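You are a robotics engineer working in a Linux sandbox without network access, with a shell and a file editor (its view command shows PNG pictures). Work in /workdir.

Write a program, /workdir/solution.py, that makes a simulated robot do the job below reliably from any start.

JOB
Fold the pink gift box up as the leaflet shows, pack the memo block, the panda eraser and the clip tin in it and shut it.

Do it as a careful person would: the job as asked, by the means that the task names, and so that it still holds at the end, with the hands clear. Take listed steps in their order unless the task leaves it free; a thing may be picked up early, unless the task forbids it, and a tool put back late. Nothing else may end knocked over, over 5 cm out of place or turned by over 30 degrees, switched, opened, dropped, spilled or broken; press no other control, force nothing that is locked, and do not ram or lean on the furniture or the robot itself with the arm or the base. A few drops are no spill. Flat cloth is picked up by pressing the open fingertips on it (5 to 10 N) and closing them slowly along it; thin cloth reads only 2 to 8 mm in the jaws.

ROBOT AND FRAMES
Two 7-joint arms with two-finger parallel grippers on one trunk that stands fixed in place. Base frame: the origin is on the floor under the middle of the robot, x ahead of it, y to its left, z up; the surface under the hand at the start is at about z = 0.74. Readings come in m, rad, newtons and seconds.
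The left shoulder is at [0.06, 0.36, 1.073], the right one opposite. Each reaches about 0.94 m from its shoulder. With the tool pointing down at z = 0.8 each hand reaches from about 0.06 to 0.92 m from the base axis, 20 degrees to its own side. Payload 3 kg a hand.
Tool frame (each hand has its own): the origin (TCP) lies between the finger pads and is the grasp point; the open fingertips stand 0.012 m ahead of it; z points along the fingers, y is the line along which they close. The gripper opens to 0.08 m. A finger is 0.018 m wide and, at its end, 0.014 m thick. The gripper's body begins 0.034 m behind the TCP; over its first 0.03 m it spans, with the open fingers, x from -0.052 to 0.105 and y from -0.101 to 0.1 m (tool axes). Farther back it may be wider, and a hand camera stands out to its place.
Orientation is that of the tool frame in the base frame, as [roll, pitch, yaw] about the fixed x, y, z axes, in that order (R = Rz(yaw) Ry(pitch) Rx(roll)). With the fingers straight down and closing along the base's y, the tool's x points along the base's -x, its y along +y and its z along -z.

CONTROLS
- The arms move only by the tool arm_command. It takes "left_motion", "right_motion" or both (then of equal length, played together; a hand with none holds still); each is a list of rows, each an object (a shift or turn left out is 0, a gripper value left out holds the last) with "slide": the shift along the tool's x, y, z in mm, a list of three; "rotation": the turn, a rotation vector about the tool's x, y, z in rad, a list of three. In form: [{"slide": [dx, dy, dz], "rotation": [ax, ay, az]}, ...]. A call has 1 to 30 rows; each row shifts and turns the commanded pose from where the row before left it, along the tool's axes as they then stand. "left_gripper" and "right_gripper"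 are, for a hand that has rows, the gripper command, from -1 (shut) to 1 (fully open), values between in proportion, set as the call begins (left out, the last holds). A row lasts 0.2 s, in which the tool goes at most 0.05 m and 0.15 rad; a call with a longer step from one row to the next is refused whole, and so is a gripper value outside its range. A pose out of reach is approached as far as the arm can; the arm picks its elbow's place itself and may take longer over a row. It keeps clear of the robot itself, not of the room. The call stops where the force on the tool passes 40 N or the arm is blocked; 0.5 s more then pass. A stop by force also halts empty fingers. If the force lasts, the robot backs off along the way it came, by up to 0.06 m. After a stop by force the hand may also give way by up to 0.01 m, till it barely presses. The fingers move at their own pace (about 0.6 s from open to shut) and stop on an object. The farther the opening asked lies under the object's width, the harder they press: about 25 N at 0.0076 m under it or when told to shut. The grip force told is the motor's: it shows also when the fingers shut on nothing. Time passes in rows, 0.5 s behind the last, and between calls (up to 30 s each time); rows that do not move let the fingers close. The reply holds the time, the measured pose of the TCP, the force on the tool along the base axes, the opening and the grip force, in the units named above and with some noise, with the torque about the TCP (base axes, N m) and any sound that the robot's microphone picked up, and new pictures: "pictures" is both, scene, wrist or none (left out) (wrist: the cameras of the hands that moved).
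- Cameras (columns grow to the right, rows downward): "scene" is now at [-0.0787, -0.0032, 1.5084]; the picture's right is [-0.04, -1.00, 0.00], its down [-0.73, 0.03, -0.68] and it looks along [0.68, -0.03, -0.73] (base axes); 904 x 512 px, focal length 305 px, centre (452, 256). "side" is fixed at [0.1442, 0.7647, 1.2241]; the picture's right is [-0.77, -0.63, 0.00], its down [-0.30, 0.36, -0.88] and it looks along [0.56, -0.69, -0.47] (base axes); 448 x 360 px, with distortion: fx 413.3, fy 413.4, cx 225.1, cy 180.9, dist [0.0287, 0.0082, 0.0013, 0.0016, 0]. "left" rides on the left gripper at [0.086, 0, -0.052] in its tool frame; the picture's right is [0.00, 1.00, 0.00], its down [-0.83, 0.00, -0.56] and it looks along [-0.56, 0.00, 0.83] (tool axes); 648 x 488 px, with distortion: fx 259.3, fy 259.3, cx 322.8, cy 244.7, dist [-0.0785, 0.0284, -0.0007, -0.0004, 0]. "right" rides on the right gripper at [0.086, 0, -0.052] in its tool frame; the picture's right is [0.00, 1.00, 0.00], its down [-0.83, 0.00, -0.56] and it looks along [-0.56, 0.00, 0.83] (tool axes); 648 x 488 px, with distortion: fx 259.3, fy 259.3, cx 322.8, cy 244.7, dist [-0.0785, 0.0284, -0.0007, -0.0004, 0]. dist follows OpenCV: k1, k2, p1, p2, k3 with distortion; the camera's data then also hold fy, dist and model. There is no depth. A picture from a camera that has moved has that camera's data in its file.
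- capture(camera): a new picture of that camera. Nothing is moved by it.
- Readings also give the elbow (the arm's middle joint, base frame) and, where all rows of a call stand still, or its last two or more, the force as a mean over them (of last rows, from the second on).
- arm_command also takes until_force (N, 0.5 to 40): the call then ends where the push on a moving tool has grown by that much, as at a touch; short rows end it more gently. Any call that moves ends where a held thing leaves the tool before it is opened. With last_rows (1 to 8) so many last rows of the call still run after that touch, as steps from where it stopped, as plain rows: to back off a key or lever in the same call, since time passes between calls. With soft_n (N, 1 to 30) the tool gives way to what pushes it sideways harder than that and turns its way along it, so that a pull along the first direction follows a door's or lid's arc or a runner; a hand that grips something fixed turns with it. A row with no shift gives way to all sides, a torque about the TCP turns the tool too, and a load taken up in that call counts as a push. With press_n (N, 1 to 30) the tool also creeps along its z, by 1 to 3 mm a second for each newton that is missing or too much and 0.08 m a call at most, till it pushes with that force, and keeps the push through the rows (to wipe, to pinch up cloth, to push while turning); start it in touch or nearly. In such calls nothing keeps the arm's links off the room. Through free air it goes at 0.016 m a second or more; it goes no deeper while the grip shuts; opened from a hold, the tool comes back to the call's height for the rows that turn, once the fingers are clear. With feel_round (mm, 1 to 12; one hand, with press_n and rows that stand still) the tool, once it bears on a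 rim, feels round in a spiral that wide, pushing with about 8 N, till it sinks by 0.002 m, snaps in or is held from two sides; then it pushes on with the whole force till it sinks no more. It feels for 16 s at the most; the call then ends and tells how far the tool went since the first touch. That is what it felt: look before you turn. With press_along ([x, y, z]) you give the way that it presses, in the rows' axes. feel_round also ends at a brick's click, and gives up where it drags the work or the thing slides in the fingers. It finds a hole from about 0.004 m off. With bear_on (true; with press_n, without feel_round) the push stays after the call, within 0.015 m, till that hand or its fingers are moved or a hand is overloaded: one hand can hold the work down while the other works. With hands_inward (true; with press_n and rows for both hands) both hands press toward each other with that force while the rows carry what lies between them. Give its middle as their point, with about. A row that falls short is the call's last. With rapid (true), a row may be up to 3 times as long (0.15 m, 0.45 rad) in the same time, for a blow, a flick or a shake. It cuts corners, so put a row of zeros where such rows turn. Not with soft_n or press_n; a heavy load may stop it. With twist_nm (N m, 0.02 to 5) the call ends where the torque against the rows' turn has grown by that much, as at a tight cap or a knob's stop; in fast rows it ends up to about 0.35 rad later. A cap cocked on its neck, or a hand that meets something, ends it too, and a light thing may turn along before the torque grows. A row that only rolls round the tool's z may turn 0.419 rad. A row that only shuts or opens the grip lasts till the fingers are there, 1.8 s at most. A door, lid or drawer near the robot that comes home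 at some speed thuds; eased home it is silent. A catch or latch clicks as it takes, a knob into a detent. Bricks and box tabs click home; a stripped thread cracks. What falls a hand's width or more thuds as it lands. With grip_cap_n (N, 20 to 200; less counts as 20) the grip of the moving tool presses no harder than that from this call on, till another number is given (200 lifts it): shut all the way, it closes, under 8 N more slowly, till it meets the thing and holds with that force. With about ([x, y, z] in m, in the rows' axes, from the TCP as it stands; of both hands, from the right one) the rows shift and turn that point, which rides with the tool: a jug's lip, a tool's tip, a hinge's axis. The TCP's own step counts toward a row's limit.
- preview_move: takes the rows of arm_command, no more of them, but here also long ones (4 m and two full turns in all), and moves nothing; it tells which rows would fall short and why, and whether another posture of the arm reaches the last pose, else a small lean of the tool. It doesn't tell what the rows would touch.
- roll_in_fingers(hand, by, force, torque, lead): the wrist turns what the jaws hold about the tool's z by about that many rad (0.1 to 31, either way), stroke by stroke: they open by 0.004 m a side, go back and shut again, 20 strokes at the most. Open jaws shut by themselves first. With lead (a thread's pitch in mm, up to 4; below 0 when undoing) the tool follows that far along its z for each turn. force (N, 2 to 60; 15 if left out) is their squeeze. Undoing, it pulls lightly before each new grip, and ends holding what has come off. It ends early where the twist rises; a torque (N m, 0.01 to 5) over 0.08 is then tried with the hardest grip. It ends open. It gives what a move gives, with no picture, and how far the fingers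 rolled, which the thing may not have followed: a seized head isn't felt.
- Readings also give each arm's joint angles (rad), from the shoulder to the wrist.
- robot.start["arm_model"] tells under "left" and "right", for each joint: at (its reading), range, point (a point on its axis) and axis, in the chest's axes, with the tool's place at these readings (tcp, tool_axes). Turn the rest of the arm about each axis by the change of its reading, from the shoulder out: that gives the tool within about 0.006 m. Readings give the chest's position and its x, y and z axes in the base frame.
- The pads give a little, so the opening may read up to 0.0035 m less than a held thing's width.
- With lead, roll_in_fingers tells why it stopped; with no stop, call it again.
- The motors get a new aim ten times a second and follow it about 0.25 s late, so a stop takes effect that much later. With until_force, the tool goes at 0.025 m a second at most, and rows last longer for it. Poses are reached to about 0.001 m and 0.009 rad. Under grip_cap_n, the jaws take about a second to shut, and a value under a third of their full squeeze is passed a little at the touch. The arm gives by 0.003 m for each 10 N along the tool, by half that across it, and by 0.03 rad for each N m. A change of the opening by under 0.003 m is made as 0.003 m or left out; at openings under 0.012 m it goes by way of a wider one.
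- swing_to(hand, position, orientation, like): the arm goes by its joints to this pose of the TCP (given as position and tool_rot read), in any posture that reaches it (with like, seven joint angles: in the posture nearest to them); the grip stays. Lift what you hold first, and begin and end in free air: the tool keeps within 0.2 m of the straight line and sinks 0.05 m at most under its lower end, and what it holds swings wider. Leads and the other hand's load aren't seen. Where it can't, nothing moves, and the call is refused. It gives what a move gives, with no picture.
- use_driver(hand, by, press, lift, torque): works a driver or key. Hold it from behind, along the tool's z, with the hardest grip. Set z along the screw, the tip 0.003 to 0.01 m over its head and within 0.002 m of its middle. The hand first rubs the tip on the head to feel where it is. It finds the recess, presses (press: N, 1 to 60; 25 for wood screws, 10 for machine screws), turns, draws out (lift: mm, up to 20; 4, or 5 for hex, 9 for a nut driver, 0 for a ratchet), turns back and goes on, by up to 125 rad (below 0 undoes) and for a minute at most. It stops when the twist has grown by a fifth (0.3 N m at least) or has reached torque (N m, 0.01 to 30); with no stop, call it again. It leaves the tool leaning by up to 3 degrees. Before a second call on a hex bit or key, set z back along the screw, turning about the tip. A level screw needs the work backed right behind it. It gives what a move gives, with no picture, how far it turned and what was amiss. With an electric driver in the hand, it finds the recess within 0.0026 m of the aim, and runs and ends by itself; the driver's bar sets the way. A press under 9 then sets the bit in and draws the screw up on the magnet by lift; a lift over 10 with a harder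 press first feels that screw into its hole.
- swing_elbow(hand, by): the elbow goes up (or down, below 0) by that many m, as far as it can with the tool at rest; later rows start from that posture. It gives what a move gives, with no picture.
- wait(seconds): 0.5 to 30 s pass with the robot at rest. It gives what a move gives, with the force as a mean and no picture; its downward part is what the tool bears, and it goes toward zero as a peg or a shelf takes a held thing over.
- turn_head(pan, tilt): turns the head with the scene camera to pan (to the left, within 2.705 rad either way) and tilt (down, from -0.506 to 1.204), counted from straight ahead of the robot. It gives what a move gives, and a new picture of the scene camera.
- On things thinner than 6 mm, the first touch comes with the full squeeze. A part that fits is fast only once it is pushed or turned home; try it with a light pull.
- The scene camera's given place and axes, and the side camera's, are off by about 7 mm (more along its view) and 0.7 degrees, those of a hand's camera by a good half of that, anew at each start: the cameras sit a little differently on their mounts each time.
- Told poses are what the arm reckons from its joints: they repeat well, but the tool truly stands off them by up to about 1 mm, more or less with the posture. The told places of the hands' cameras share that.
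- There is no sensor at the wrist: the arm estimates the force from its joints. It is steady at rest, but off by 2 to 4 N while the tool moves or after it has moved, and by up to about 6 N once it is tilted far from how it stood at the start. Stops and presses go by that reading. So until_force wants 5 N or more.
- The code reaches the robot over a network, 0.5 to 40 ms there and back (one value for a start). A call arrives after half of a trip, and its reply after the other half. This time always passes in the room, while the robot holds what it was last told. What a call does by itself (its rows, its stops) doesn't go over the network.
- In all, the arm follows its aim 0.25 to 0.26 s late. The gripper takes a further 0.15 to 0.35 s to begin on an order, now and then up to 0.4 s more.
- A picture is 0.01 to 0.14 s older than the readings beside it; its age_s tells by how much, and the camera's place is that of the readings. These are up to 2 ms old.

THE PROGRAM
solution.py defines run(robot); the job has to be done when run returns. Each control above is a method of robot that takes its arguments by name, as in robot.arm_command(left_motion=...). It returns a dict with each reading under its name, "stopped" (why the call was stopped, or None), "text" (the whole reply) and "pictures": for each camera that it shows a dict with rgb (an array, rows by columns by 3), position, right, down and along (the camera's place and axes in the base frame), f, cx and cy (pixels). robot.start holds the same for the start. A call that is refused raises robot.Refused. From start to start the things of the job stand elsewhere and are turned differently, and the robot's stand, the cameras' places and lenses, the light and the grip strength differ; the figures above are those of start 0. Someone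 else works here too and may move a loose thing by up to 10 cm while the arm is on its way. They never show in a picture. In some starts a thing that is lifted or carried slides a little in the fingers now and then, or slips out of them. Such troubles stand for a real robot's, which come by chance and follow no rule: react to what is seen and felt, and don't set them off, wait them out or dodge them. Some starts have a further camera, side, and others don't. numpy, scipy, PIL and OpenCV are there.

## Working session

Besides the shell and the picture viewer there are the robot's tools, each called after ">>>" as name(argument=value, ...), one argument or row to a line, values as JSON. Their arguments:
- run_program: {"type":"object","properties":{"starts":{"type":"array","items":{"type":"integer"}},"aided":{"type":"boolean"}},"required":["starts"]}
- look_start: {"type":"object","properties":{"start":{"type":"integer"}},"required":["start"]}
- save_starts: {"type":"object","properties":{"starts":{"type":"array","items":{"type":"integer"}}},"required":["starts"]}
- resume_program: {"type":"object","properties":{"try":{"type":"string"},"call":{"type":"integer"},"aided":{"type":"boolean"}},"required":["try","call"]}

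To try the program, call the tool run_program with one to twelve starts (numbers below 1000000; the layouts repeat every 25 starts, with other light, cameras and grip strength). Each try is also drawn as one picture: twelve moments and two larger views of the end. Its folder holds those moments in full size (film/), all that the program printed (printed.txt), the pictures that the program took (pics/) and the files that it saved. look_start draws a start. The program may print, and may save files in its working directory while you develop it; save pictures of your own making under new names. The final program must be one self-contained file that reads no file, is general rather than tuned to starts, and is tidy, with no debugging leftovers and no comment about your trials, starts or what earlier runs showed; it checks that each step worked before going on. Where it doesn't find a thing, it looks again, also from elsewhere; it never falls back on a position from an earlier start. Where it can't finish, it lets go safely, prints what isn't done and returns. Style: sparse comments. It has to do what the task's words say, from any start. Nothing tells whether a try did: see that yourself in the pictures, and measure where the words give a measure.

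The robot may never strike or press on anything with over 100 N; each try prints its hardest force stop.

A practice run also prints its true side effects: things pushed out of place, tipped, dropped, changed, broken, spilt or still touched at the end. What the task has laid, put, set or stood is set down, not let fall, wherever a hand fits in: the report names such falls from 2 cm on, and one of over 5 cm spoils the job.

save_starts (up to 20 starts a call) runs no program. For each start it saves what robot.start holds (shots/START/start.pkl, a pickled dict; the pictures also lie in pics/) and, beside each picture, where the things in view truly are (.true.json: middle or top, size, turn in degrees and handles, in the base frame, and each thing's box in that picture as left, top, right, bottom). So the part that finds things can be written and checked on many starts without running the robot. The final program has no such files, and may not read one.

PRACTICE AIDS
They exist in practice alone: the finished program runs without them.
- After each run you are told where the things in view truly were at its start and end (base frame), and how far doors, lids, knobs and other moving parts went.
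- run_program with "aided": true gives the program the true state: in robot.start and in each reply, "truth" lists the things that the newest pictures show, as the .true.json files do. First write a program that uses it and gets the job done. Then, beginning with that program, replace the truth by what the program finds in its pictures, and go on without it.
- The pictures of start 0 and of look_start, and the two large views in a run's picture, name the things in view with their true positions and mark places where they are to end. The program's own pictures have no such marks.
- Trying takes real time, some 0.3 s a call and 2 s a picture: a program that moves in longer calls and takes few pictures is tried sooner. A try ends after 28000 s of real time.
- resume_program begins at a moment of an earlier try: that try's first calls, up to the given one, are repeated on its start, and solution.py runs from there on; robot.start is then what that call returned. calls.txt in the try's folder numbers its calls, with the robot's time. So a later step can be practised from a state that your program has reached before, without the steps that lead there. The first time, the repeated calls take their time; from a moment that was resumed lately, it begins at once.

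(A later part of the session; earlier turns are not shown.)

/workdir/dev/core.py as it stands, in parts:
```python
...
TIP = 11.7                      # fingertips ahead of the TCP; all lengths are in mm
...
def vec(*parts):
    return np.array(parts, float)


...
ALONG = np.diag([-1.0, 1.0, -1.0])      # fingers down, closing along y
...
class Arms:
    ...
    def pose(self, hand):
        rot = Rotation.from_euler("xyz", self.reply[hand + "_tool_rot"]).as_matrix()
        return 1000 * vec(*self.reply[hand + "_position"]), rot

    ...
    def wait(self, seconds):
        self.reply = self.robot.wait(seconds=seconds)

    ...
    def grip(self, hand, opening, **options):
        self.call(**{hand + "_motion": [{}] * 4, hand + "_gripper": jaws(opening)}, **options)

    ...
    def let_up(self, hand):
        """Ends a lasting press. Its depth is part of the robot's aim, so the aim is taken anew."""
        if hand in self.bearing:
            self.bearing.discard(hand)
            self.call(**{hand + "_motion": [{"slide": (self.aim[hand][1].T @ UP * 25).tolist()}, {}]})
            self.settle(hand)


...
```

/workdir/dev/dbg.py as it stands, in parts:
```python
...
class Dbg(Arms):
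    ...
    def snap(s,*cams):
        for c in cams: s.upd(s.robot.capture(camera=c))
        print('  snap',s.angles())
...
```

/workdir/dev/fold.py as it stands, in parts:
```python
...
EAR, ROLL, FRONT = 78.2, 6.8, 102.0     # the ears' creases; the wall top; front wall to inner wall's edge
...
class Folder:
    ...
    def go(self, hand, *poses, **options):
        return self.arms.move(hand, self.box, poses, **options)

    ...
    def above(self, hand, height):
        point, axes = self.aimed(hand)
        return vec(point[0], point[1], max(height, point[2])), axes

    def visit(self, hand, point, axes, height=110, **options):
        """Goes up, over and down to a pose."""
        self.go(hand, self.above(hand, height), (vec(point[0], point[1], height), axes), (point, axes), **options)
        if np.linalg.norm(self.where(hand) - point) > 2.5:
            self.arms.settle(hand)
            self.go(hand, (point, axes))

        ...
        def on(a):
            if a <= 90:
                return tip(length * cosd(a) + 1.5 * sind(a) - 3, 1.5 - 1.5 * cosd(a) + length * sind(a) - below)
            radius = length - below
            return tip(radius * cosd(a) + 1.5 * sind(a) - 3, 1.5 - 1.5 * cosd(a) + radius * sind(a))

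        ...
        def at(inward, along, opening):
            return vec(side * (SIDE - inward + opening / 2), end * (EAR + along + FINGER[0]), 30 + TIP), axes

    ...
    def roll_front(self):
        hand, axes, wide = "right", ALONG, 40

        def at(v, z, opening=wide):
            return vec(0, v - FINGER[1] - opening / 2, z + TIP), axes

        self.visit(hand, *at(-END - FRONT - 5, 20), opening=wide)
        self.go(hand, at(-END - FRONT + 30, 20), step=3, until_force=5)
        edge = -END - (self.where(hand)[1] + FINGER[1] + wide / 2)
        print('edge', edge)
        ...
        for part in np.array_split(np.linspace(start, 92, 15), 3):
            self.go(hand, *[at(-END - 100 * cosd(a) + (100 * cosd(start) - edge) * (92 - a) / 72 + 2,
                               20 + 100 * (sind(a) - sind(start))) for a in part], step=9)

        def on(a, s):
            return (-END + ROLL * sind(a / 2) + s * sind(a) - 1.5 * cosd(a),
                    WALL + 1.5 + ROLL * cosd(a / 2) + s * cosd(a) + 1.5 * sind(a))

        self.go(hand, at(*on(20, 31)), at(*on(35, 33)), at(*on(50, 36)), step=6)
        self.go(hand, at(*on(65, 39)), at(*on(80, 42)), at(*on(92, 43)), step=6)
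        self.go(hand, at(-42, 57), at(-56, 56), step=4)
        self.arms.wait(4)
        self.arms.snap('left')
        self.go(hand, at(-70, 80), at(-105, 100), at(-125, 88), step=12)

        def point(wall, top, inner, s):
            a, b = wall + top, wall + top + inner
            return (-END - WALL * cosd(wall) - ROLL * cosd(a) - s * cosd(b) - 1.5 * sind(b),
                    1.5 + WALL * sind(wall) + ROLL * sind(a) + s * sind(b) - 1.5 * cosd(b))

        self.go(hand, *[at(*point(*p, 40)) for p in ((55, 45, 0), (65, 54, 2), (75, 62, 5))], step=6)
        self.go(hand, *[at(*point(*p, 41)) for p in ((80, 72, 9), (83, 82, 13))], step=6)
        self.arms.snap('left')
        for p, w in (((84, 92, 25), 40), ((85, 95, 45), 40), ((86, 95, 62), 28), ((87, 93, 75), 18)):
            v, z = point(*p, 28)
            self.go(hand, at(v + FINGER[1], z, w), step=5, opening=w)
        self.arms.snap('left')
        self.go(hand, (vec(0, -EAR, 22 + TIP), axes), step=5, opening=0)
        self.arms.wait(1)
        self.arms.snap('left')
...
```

View /workdir/pics/a.png

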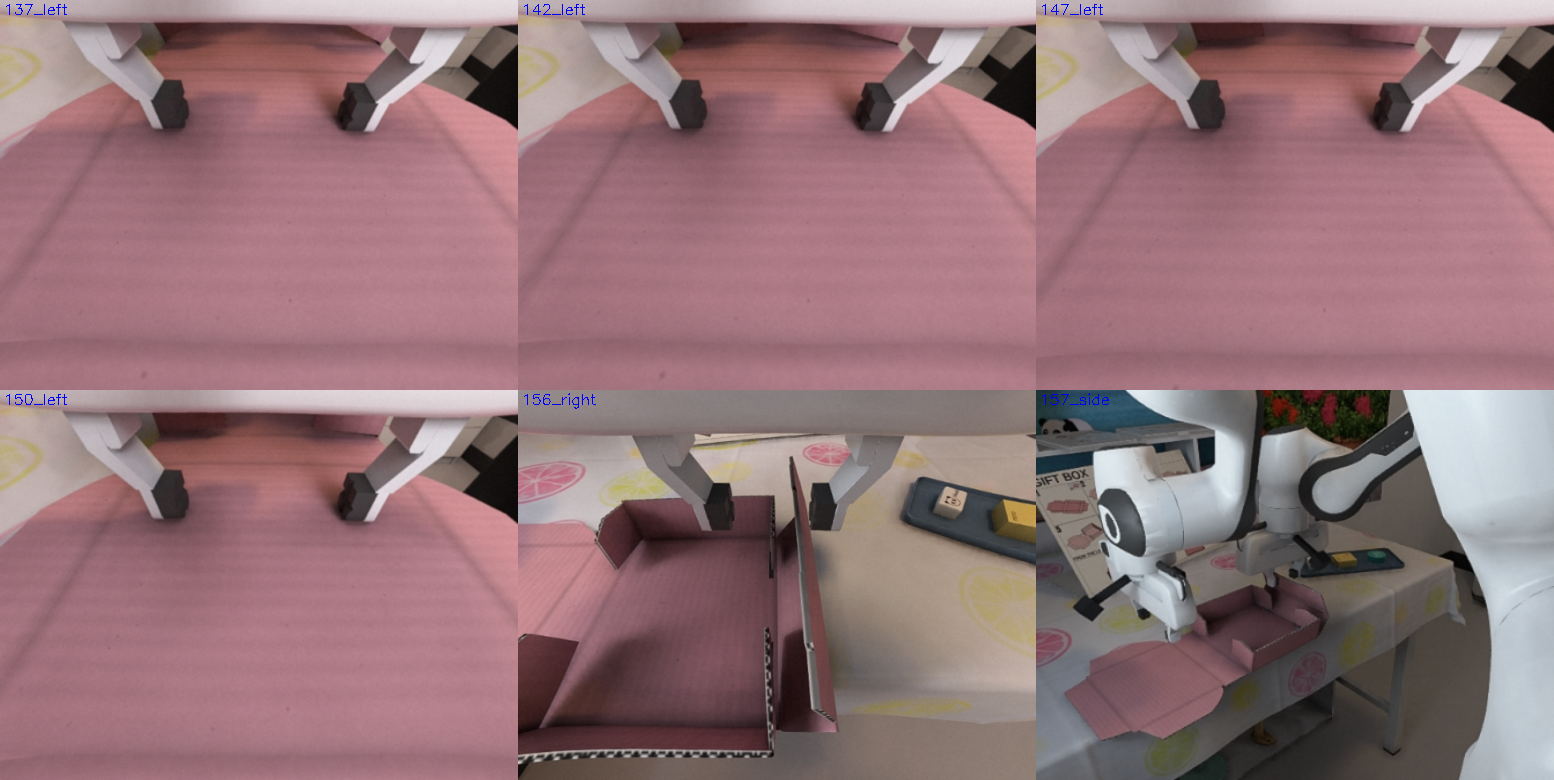

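View /workdir/start0/pics/000_scene.png

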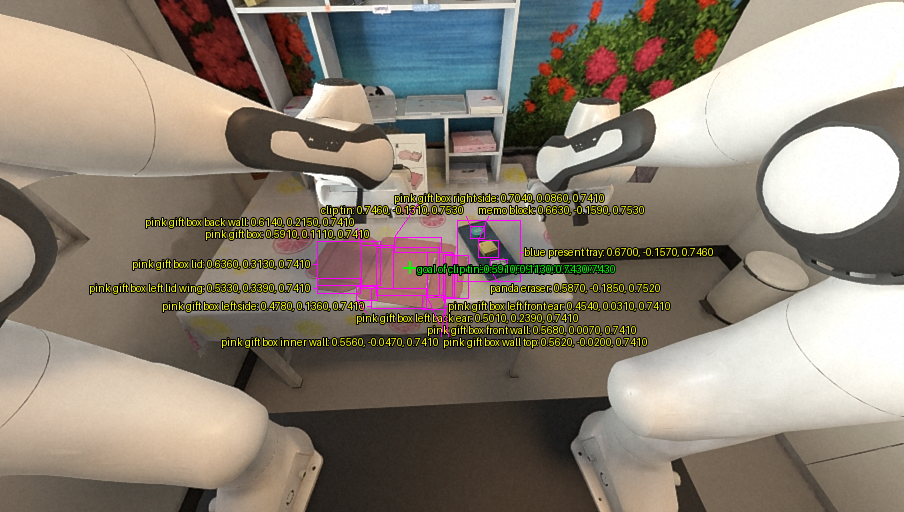

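```bash
cd /workdir && sed -n 1,125p runs/021_start23/printed.txt | cut -c1-170; sed -n 48,60p runs/021_start23/calls.txt | cut -c1-200; python - <<'E'
import json,glob
f=glob.glob('shots/0/pics/*scene*.true.json')+glob.glob('shots/0/*scene*.true.json')
d=json.load(open(f[0]))
for t in (d if isinstance(d,list) else d.get('things',d)): print(t)
E
```

```text
frame [713.9 174.9] 25.3 6 t=0
goal [596.  192.2 740. ]
1 l [ 0.1 49.6 24.6]   F [2 0 0] w80 | [0 0 1] -0   
2 l [ 0.4 50.  15.4] e[ 0.4  0.  10.4]  F [1 0 0] w80 | [0 0 1] -0   TOUCH
3 l [ 0.9 49.2 15.2] e[ 0.9 -0.8  6.8]  F [-2  2 13] w80 | [1 0 1] -0   
4 l [ 3.8 48.5 15.1] e[ 3.8 -1.5  6.7]  F [ 7 -2 13] w79 | [28  3  1] 11   
5 l [-0.9 49.2 59.6]   F [ 1  0 -1] w80 | [25  3  1] 11   
frame [621.  195.1] 10.6 7 t=13
6 l [-0.6 49.2 23.7]   F [0 0 2] w80 | [0 0 1] 0   
7 l [-0.4 49.7 15.6] e[-0.4 -0.3 10.6]  F [1 1 1] w80 | [0 0 1] 0   TOUCH
8 l [ 0.9 49.  15.2] e[ 0.9 -1.   8.6]  F [-4  1 21] w80 | [2 0 1] 0   
9 l [ 4.5 48.6 15.4] e[ 4.5 -1.4  8.8]  F [ 7 -1 17] w79 | [11  2  1] 4   
10 l [-0.2 49.6 59.6]   F [ 1  1 -1] w80 | [8 2 1] 4   
frame [604.3 194. ] 4.2 7 t=20
11 l [-0.1 49.8 23.2]   F [ 0  0 -1] w80 | [0 0 1] -0   
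12 l [ 0.9 49.8 15.3] e[ 0.9 -0.2 10.3]  F [ 0  1 -1] w80 | [1 0 1] -0   TOUCH
13 l [ 0.9 49.7 15.1] e[ 0.9 -0.3  6.8]  F [ 0  3 14] w80 | [1 0 1] -0   
14 l [ 2.  49.2 15.4] e[ 2.  -0.8  7.1]  F [ 6  0 14] w79 | [3 0 1] 1   
15 l [-1.3 49.6 60.2]   F [2 0 0] w80 | [2 1 1] 1   
frame [598.3 192.6] 1.5 7 t=25
16 l [ 99.3 100.  120.2]   F [ 0  1 -1] w80 | [0 0 1] -1   
17 r [ 10.4 -65.3  24.6]   F [2 1 0] w80 | [0 0 1] -1   
18 r [ 10.  -65.6  17.4] e[-0.   0.4  8.7]  F [2 1 1] w80 | [1 0 1] -1   TOUCH
19 r [ 11.2 -64.9  17. ]   F [-6 -4 27] w80 | [2 0 1] -1   
20 l [159.4  54.4  19.3] e[-1.6 -0.6  0.6]  F [0 1 0] w0 | [2 1 1] -1   
21 l [159.8  54.2  12.4] e[-1.2 -0.8  6.7]  F [0 0 1] w0 | [2 1 1] -1   TOUCH
22 l [160.5  55.1  13. ]   F [1 0 0] w0 | [2 1 1] -1   
23 l [155.1  55.8  12.9] e[13.1  0.8  0. ]  F [1 2 0] w0 | [1 1 1] 0  rs=1 TOUCH
edge at 50.1 low 0.7
24 l [153.1  55.7  12.6] e[3.  0.7 1.2]  F [11  1  0] w0 | [1 1 1] 0  rs=1 
25 l [150.1  56.1  25.9] e[ 2.   1.1 -0.6]  F [ 9  3 -4] w0 | [0 1 2] 1 1 fw=1 rs=16 bw=-1 
26 l [144.1  56.   39.1] e[ 2.1  1.  -0.2]  F [ 7  2 -1] w0 | [0 1 2] 1  fw=1 rs=34 
27 l [134.   55.9  50.7]   F [6 2 0] w0 | [0 1 2] 0  fw=1 rs=53 
  wait fw=1 rs=53
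28 l [161.5  54.8  38.5]   F [ 0  2 -1] w0 | [1 2 1] 0  fw=1 rs=25 
29 l [-161.9   54.1   19.9]   F [0 0 1] w0 | [1 2 1] 0  fw=1 rs=25 
30 l [-161.    54.     7.4] e[-0.  -1.   1.7]  F [1 1 1] w0 | [1 2 1] 0  fw=1 rs=25 
31 l [-161.3   55.1    7.2]   F [2 0 0] w0 | [1 2 1] 0  fw=1 rs=25 
32 l [-152.    55.1    7.1] e[-10.    0.1  -0.8]  F [ 1 -1  1] w0 | [3 2 1] -1  fw=1 ls=-1 rs=25 TOUCH
edge at 47.0 low -4.3
33 l [-149.2   55.5    5.9] e[-2.2  0.5 -0.5]  F [-5  3  1] w0 | [4 2 1] -1  fw=1 ls=-1 rs=25 
34 l [-147.2   55.7   19.6] e[-2.2  0.7 -1.9]  F [-4 -1 -4] w0 | [4 1 3] -1 1 fw=1 ls=12 rs=25 bw=-1 
35 l [-141.8   55.5   32.5] e[-2.8  0.5 -1.8]  F [-5  3 -2] w0 | [5 1 3] -1 1 fw=2 ls=28 rs=25 bw=-1 
36 l [-131.3   56.    44.2] e[-1.9  1.  -0.7]  F [-4  3 -2] w0 | [5 1 1] -1  fw=1 ls=49 rs=25 
  wait fw=1 ls=49 rs=25
37 l [-161.5   55.5   38.2]   F [ 2  2 -1] w0 | [5 1 1] -1  fw=1 ls=23 rs=25 
38 r [   9.5 -160.8   15.4] e[-0.5 -0.8 -8.3]  F [0 0 3] w80 | [5 1 2] -1  iw=1 ls=23 rs=25 stopped in row 9 (right hand): the force on the tool passed its limit at 40 N 
39 r [   9.5 -160.6   15.4] e[-0.5 -0.6  6.7]  F [1 0 1] w80 | [5 1 2] -1  ls=23 rs=25 TOUCH
40 r [  10.4 -160.1   14.9]   F [-7 -6 28] w80 | [6 2 2] -1  ls=23 rs=25 
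frame [604.1 195.4] 0.9 7 t=72
41 l [-159.6    0.8   17.8]   F [0 1 0] w0 | [0 0 2] 0  ls=23 rs=25 
42 l [-118.     0.5   50.5]   F [-3  1 -1] w0 | [3 1 6] -1 2 iw=1 ls=71 wt=1 bw=-1 rs=25 
43 l [-75.5   0.9  41.4]   F [-4  2  0] w0 | [4 1 2] -1  ls=134 rs=25 
  wait ls=134 rs=25
44 l [-126.7    0.8   51.6]   F [1 0 0] w0 | [4 1 2] -1  ls=79 rs=25 
45 l [161.3   0.7  17.7]   F [2 0 1] w0 | [4 1 2] -1  rs=25 ls=79 
46 l [118.    0.8  50.3]   F [ 4 -2 -1] w0 | [1 2 7] 0 2 iw=2 rs=76 wt=1 bw=-1 ls=79 
47 l [77.2  1.5 42.3] e[2.9 1.5 0.2]  F [9 1 1] w0 | [-1  2  2] 1  iw=1 rs=135 ls=79 
  wait iw=1 rs=136 rfe=-2 rbe=-2 ls=79
48 l [126.8   0.6  51.1]   F [2 0 2] w0 | [-1  2  2] 1  rs=80 rfe=-1 rbe=-1 ls=79 
frame [603.2 197.4] 1.6 6 t=106
49 l [141.  123.3  41.2]   F [1 0 0] w34 | [0 0 2] 0  rbe=-1 rfe=-1 rs=80 ls=79 
50 l [ 94.  109.8  42.3] e[1.5 2.9 0.6]  F [4 6 2] w33 | [0 0 3] 0 1 rbe=50 fw=1 rfe=-1 bw=-4 rs=96 l=3 
51 l [87.3 67.7 40.8]   F [1 2 0] w34 | [0 0 2] 0  rbe=130 rs=82 rfe=-1 
52 l [84.  49.7 40.5]   F [ 3  2 -1] w20 | [0 0 2] 0  rbe=156 rs=88 rfe=-1 ls=79 
  wait rbe=156 rs=88 rfe=-1 ls=79
53 l [87.4 99.3 40.6]   F [ 2  0 -1] w34 | [0 0 2] 0  iw=1 rbe=91 rs=77 rfe=-1 
54 l [-139.9  123.2   40.9]   F [0 0 0] w34 | [0 0 2] -1  iw=1 rfe=-1 ls=79 rs=77 
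55 l [-92.2 108.   41.8]   F [-2  5  2] w34 | [2 0 2] -1  lbe=54 bw=-2 rfe=-1 ls=94 l=1 rbe=91 
56 l [-85.6  67.4  41. ]   F [2 3 0] w35 | [2 0 2] -1  lbe=131 ls=82 rfe=-1 rbe=91 
57 l [-82.7  49.6  41.6]   F [ 0  1 -2] w19 | [2 0 2] -1  lbe=158 ls=89 rfe=-1 rbe=91 
  wait lbe=158 ls=88 rfe=-1 rbe=91
58 l [-85.7  99.7  40.2]   F [1 1 1] w34 | [2 0 2] -1  iw=1 lbe=93 ls=76 rfe=-1 rbe=91 
59 l [ 11.1 170.7  22.2]   F [1 0 0] w80 | [2 0 2] -1  iw=1 rfe=-1 rbe=91 lbe=93 
60 l [ 10.6 170.4  15.5] e[0.6 0.4 6.8]  F [1 1 0] w80 | [2 0 2] -1  iw=1 rfe=-1 rbe=91 lbe=93 TOUCH
61 l [ 10.6 170.4  15.1]   F [-8  1 25] w80 | [2 0 2] -1  iw=1 rfe=-1 rbe=91 lbe=93 
frame [604.8 196.6] 0.9 5 t=143
62 r [ 139.6 -123.9   27.7] e[ -0.9  -1.  -14. ]  F [2 1 2] w34 | [0 0 2] 0  rfe=5 rbe=91 lbe=93 rs=79 
63 r [  91.9 -107.5   26.8] e[ -0.6  -0.6 -14.9]  F [3 0 1] w34 | [0 0 2] 0  rfe=62 rs=91 rbe=91 lbe=93 
64 r [ 85.8 -67.5  26.5] e[ -0.7  -0.6 -15.2]  F [0 0 2] w34 | [0 0 2] 0  rfe=132 rs=79 rbe=91 lbe=93 
65 r [ 83.3 -50.   26.4] e[ -0.2  -1.1 -15.3]  F [ 1 -2  2] w20 | [0 0 2] 0  rfe=156 rs=90 rbe=91 lbe=93 
  wait rfe=156 rs=90 rbe=91 lbe=93
66 r [ 85.5 -99.6  27.7] e[ -1.   -0.7 -14. ]  F [1 0 0] w34 | [0 0 2] 0  rfe=91 rs=78 rbe=91 lbe=93 
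67 r [-141.3 -124.4   27.4] e[ -0.8  -1.5 -14.3]  F [-2 -1  2] w34 | [0 0 2] 0  lfe=3 rbe=91 lbe=93 ls=76 
68 r [ -93.1 -108.2   26.9] e[ -0.6  -1.3 -14.8]  F [-2  0  2] w34 | [0 0 2] 0  lfe=59 ls=92 rbe=91 lbe=93 
69 r [-87.  -68.2  27.1] e[ -0.5  -1.3 -14.6]  F [-1 -2  0] w34 | [0 0 2] 0  lfe=134 ls=78 rbe=91 lbe=93 
70 r [-84.5 -49.9  27.7] e[ -1.  -1. -14.]  F [1 1 1] w19 | [0 0 2] 0  lfe=159 ls=88 rbe=91 lbe=93 
  wait lfe=159 ls=87 rbe=91 lbe=93
71 r [ -87.4 -100.    28.4] e[ -0.9  -1.1 -13.3]  F [0 1 1] w34 | [0 0 2] 0  lfe=93 ls=76 rbe=91 lbe=93 
72 r [  -0.4 -211.1   96.6] e[ -0.4  -1.1 -13.4]  F [-1  1  1] w34 | [0 0 2] 0  rbe=91 lbe=93 rfe=91 
73 l [ 1.3 44.8 16.8] e[ 1.3 -0.2 -6.9]  F [-3  0 11] w0 | [1 0 1] 0  lbe=93 rbe=91 rs=78 ls=76 lfe=93 rfe=91 
74 l [ 1.5 44.7 17.2] e[ 1.5 -0.3  8.5]  F [0 1 4] w0 | [2 0 1] 0  rbe=91 lbe=93 rs=78 ls=76 lfe=93 rfe=91 TOUCH
75 l [ 1.9 44.9 15.4] e[ 0.4  0.2 -1.8]  F [-6  1 26] w0 | [2 0 1] 0  rbe=91 lbe=93 rs=78 ls=76 lfe=93 rfe=91 
frame [606.9 196.6] 0.9 7 t=188
76 r [  -1.5 -205.5   12.3] e[-1.5 -1.4 -6.4]  F [-10  -8  17] w0 | [0 0 1] 0  rbe=91 lbe=93 rs=78 ls=76 lfe=93 rfe=91 
77 r [  -0.8 -206.    12.6] e[-0.8 -1.9  6.9]  F [-3 -3  4] w0 | [0 0 1] 0  rbe=91 lbe=93 rs=78 ls=76 lfe=93 rfe=91 TOUCH
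78 r [  -0.4 -203.4   12.5]   F [-1 -2 -1] w0 | [0 0 1] 0  rbe=91 lbe=93 rs=78 ls=76 lfe=93 rfe=91 
79 r [  -0.8 -197.4   12.4] e[ -0.8 -12.3  -0.7]  F [-2 -2  1] w0 | [0 0 1] 0  rbe=91 lbe=93 rs=78 ls=76 rfe=91 lfe=93 TOUCH
edge at 102.3 low 0.9
80 r [   1.3 -197.    12.4] e[ 1.3 -4.6  0.8]  F [ -3 -10   4] w0 | [1 0 1] 0  rbe=91 lbe=93 rs=78 ls=76 rfe=91 lfe=93 
81 r [   1.1 -190.9   42.3] e[ 1.1 -3.2 -0.7]  F [ 2 -6  1] w0 | [1 0 1] 0  iw=8 wt=8 rbe=91 lbe=93 fw=10 rs=78 ls=76 rfe=91 lfe=93 
82 r [   1.2 -176.9   70.3] e[ 1.2 -2.6 -0.3]  F [ 3 -3  0] w0 | [1 0 1] 0  iw=11 wt=12 rbe=91 lbe=93 fw=24 rs=78 ls=76 rfe=91 lfe=93 
83 r [   1.2 -155.1   93.4] e[ 1.2 -1.9  0.4]  F [ 2 -3  1] w0 | [1 0 1] 0  iw=10 wt=11 rbe=91 lbe=93 fw=43 rs=78 ls=76 rfe=91 lfe=93 
  wait iw=10 wt=11 rbe=91 lbe=93 fw=43 rs=78 ls=76 rfe=91 lfe=93
84 r [   0.2 -205.2   68.3]   F [-1 -1  3] w0 | [1 0 1] 0  rbe=91 lbe=93 rs=78 ls=76 fw=17 lfe=93 rfe=91 
85 l [ 10.6 191.   15.5] e[ 0.6  1.  -8.2]  F [1 2 8] w79 | [2 1 2] 0  fw=17 rbe=91 lbe=93 rfe=91 
86 l [ 10.8 191.2  15.7] e[0.8 1.2 7. ]  F [0 1 1] w80 | [2 1 2] 0  fw=17 rbe=91 lbe=93 rfe=91 TOUCH
87 l [ 10.6 190.9  15.2]   F [-6  4 25] w80 | [2 0 2] 0  fw=17 rbe=91 lbe=93 rfe=91 
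frame [608.9 197.4] 0.8 5 t=211
88 r [   1.2 -222.6   32.6]   F [0 0 1] w40 | [0 0 2] 0  fw=17 rbe=91 lbe=93 rfe=91 
89 r [   0.4 -213.6   31.8] e[  0.4 -26.5   0.1]  F [-1 -2  2] w39 | [0 0 2] 0  fw=17 rbe=91 lbe=93 rfe=91 TOUCH
edge 98.49390709910523
90 r [   0.7 -194.7   65. ] e[ 0.7 -2.4  2.5]  F [ 1 -7  4] w38 | [0 0 2] 0  iw=6 wt=6 fw=33 rbe=91 rfe=91 lbe=93 
91 r [   0.7 -154.9   90.6] e[0.7 0.  1.5]  F [ 1 -2  3] w39 | [0 0 2] 0  iw=10 wt=12 fw=57 rfe=91 lfe=93 rbe=91 
92 r [   0.2 -109.8   97.9]   F [ 0 -1  3] w40 | [0 0 2] 0  iw=6 wt=7 fw=90 rfe=91 lfe=93 rbe=91 
93 r [  0.3 -85.8  93.2]   F [ 0 -4  2] w39 | [0 0 3] 0 1 iw=12 wt=15 fw=101 bw=1 lfe=135 rfe=147 rbe=91 
94 r [  0.6 -67.3  70.6] e[ 0.6 -0.1  3.7]  F [ 0 -4 10] w39 | [0 0 1] 0  wt=53 iw=11 fw=104 lfe=146 rfe=149 rs=70 
  snap wt=53 iw=11 fw=104 lfe=146 rfe=149 rs=70
95 r [  2.1 -64.4  70.3] e[ 2.1  7.1 30.6] ea3 F [ 1 -1  8] w40 | [2 5 1] 0  wt=54 iw=10 fw=103 rfe=143 lfe=143 rbe=91 stopped in row 8 (right hand): the force on the too
96 r [  3.  -60.5  68. ] e[ 3.  14.  34.3] ea3 F [-1 -2  8] w25 | [3 6 1] 0  wt=65 iw=9 fw=98 rfe=139 lfe=139 rbe=91 stopped in row 11 (right hand): the force on the tool
  snap wt=65 iw=9 fw=98 rfe=139 lfe=139 rbe=91
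97 r [  3.8 -63.1  65.3] e[ 3.8 15.1 33.6] ea2 F [-1  1  6] w0 | [3 5 1] 0  iw=6 wt=92 fw=79 rfe=110 lfe=113 rbe=91 stopped in row 18 (right hand): the force on the tool 
  wait iw=6 wt=92 fw=78 rfe=110 lfe=112 rbe=91
  snap iw=6 wt=92 fw=78 rfe=110 lfe=112 rbe=91
98 r [  3.8 -63.8  66.5]   F [-1 -2  3] w39 | [3 7 1] 0  wt=79 iw=6 fw=91 rfe=112 lfe=114 rbe=91 
48 91.7 s arm_command
49 94.3 s arm_command
50 96.6 s arm_command
51 104.1 s wait
52 105.5 s arm_command
53 107.6 s arm_command
54 109.9 s arm_command
55 111.8 s arm_command
56 113.4 s arm_command
57 118.9 s wait
58 120.7 s arm_command
59 123.5 s arm_command
60 125.9 s arm_command
{'name': 'pink gift box', 'centre': [0.591, 0.111, 0.741], 'size': [0.183, 0.163, 0.003], 'yaw': -13.0, 'tilt': 0, 'foot_top_z': [0.74, 0.743], 'box': [376, 247, 439, 295]}
{'name': 'memo block', 'centre': [0.663, -0.159, 0.753], 'size': [0.05, 0.05, 0.018], 'yaw': 112.0, 'tilt': 0, 'foot_top_z': [0.744, 0.762], 'box': [478, 240, 498, 257]}
{'name': 'pink gift box inside', 'top': [0.591, 0.113, 0.743], 'size': [0.156, 0.126], 'yaw': -13.0}
{'name': 'panda eraser', 'centre': [0.587, -0.185, 0.752], 'size': [0.05, 0.028, 0.017], 'yaw': 103.0, 'tilt': 0, 'foot_top_z': [0.744, 0.761], 'box': [490, 259, 507, 270]}
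{'name': 'clip tin', 'centre': [0.746, -0.131, 0.753], 'size': [0.049, 0.049, 0.018], 'yaw': 109.0, 'tilt': 0, 'foot_top_z': [0.744, 0.762], 'box': [470, 226, 484, 238]}
{'name': 'pink gift box left side', 'centre': [0.478, 0.136, 0.741], 'moves': 'turns', 'axis': [0.22, 0.98, 0.0], 'pivot': [0.502, 0.131, 0.741], 'now': 0.0, 'shut_open': [90.0, 0.0], 'box': [371, 288, 426, 308]}
{'name': 'pink gift box left back ear', 'centre': [0.501, 0.239, 0.741], 'handles': [[0.515, 0.258, 0.741]], 'moves': 'turns', 'axis': [0.98, -0.22, 0.0], 'pivot': [0.494, 0.213, 0.741], 'now': 0.0, 'shut_open': [90.0, 0.0], 'box': [356, 286, 377, 300]}
{'name': 'blue present tray', 'centre': [0.67, -0.157, 0.746], 'size': [0.27, 0.12, 0.012], 'yaw': 19.0, 'tilt': 0, 'foot_top_z': [0.74, 0.752], 'box': [457, 220, 520, 281]}
{'name': 'pink gift box back wall', 'centre': [0.614, 0.215, 0.741], 'moves': 'turns', 'axis': [0.98, -0.22, 0.0], 'pivot': [0.609, 0.191, 0.741], 'now': -0.0, 'shut_open': [90.0, 0.0], 'box': [361, 245, 393, 288]}
{'name': 'pink gift box left front ear', 'centre': [0.454, 0.031, 0.741], 'handles': [[0.459, 0.007, 0.741]], 'moves': 'turns', 'axis': [-0.98, 0.22, 0.0], 'pivot': [0.46, 0.06, 0.741], 'now': -0.0, 'shut_open': [90.0, 0.0], 'box': [422, 295, 444, 309]}
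{'name': 'pink gift box front wall', 'centre': [0.568, 0.007, 0.741], 'moves': 'turns', 'axis': [-0.98, 0.22, 0.0], 'pivot': [0.573, 0.031, 0.741], 'now': -0.0, 'shut_open': [90.0, 0.0], 'box': [427, 252, 452, 297]}
{'name': 'pink gift box left lid wing', 'centre': [0.533, 0.339, 0.741], 'handles': [[0.522, 0.353, 0.741]], 'moves': 'turns', 'axis': [0.22, 0.98, 0.0], 'pivot': [0.551, 0.332, 0.741], 'now': 0.0, 'shut_open': [90.0, 0.0], 'box': [317, 278, 360, 293]}
{'name': 'pink gift box wall top', 'centre': [0.562, -0.02, 0.741], 'moves': 'turns', 'axis': [-0.98, 0.22, 0.0], 'pivot': [0.563, -0.016, 0.741], 'now': -0.0, 'shut_open': [90.0, 0.0], 'box': [443, 254, 454, 297]}
{'name': 'pink gift box inner wall', 'centre': [0.556, -0.047, 0.741], 'handles': [[0.552, -0.062, 0.741]], 'moves': 'turns', 'axis': [-0.98, 0.22, 0.0], 'pivot': [0.561, -0.023, 0.741], 'now': 0.0, 'shut_open': [90.0, 0.0], 'box': [445, 255, 468, 298]}
{'name': 'pink gift box lid', 'centre': [0.636, 0.313, 0.741], 'moves': 'turns', 'axis': [0.98, -0.22, 0.0], 'pivot': [0.619, 0.238, 0.741], 'now': 0.0, 'shut_open': [90.0, 0.0], 'box': [317, 241, 380, 285]}
{'name': 'pink gift box right side', 'centre': [0.704, 0.086, 0.741], 'moves': 'turns', 'axis': [-0.22, -0.98, 0.0], 'pivot': [0.68, 0.091, 0.741], 'now': 0.0, 'shut_open': [90.0, 0.0], 'box': [394, 237, 441, 252]}
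```

```bash
cd /workdir && python - <<'E'
s=open('dev/fold.py').read()
i=s.index("        self.go(hand, at(*on(20, 31))")
s=s[:i]+'''        self.go(hand, at(*on(20, 31)), at(*on(35, 33)), at(*on(50, 36)), step=6)
        self.go(hand, at(*on(65, 39)), at(*on(80, 42)), at(*on(92, 43)), step=6)
        self.arms.snap('left')
        self.go(hand, at(-33, 44), step=3)
        self.go(hand, at(-34, 38, 37), step=3, opening=37)
        self.go(hand, at(-41, 28, 30), step=3, opening=30)
        self.go(hand, at(-51, 22, 20), step=3, opening=20)
        self.arms.snap('left')
        self.go(hand, (vec(0, -EAR, 18 + TIP), axes), step=2, opening=0)
        self.arms.wait(1)
        self.arms.snap('left')
        self.arms.grip(hand, 40)
        self.go(hand, self.above(hand, 110))
'''
s=s.replace('hand, axes, wide = "right", ALONG, 40','hand, axes, wide = "right", ALONG, 48')
s=s.replace('''        """Goes up, over and down to a pose."""
''','''        """Goes up, over and down to a pose."""
        self.arms.let_up(hand)
''')
open('dev/fold.py','w').write(s)
p=open('dev/p_full.py').read().replace('L,136,7','L,154,6')
open('dev/p_full.py','w').write(p)
E
cat dev/core.py dev/dbg.py dev/fold.py dev/p_full.py > solution.py
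```

```text
(no output)
```

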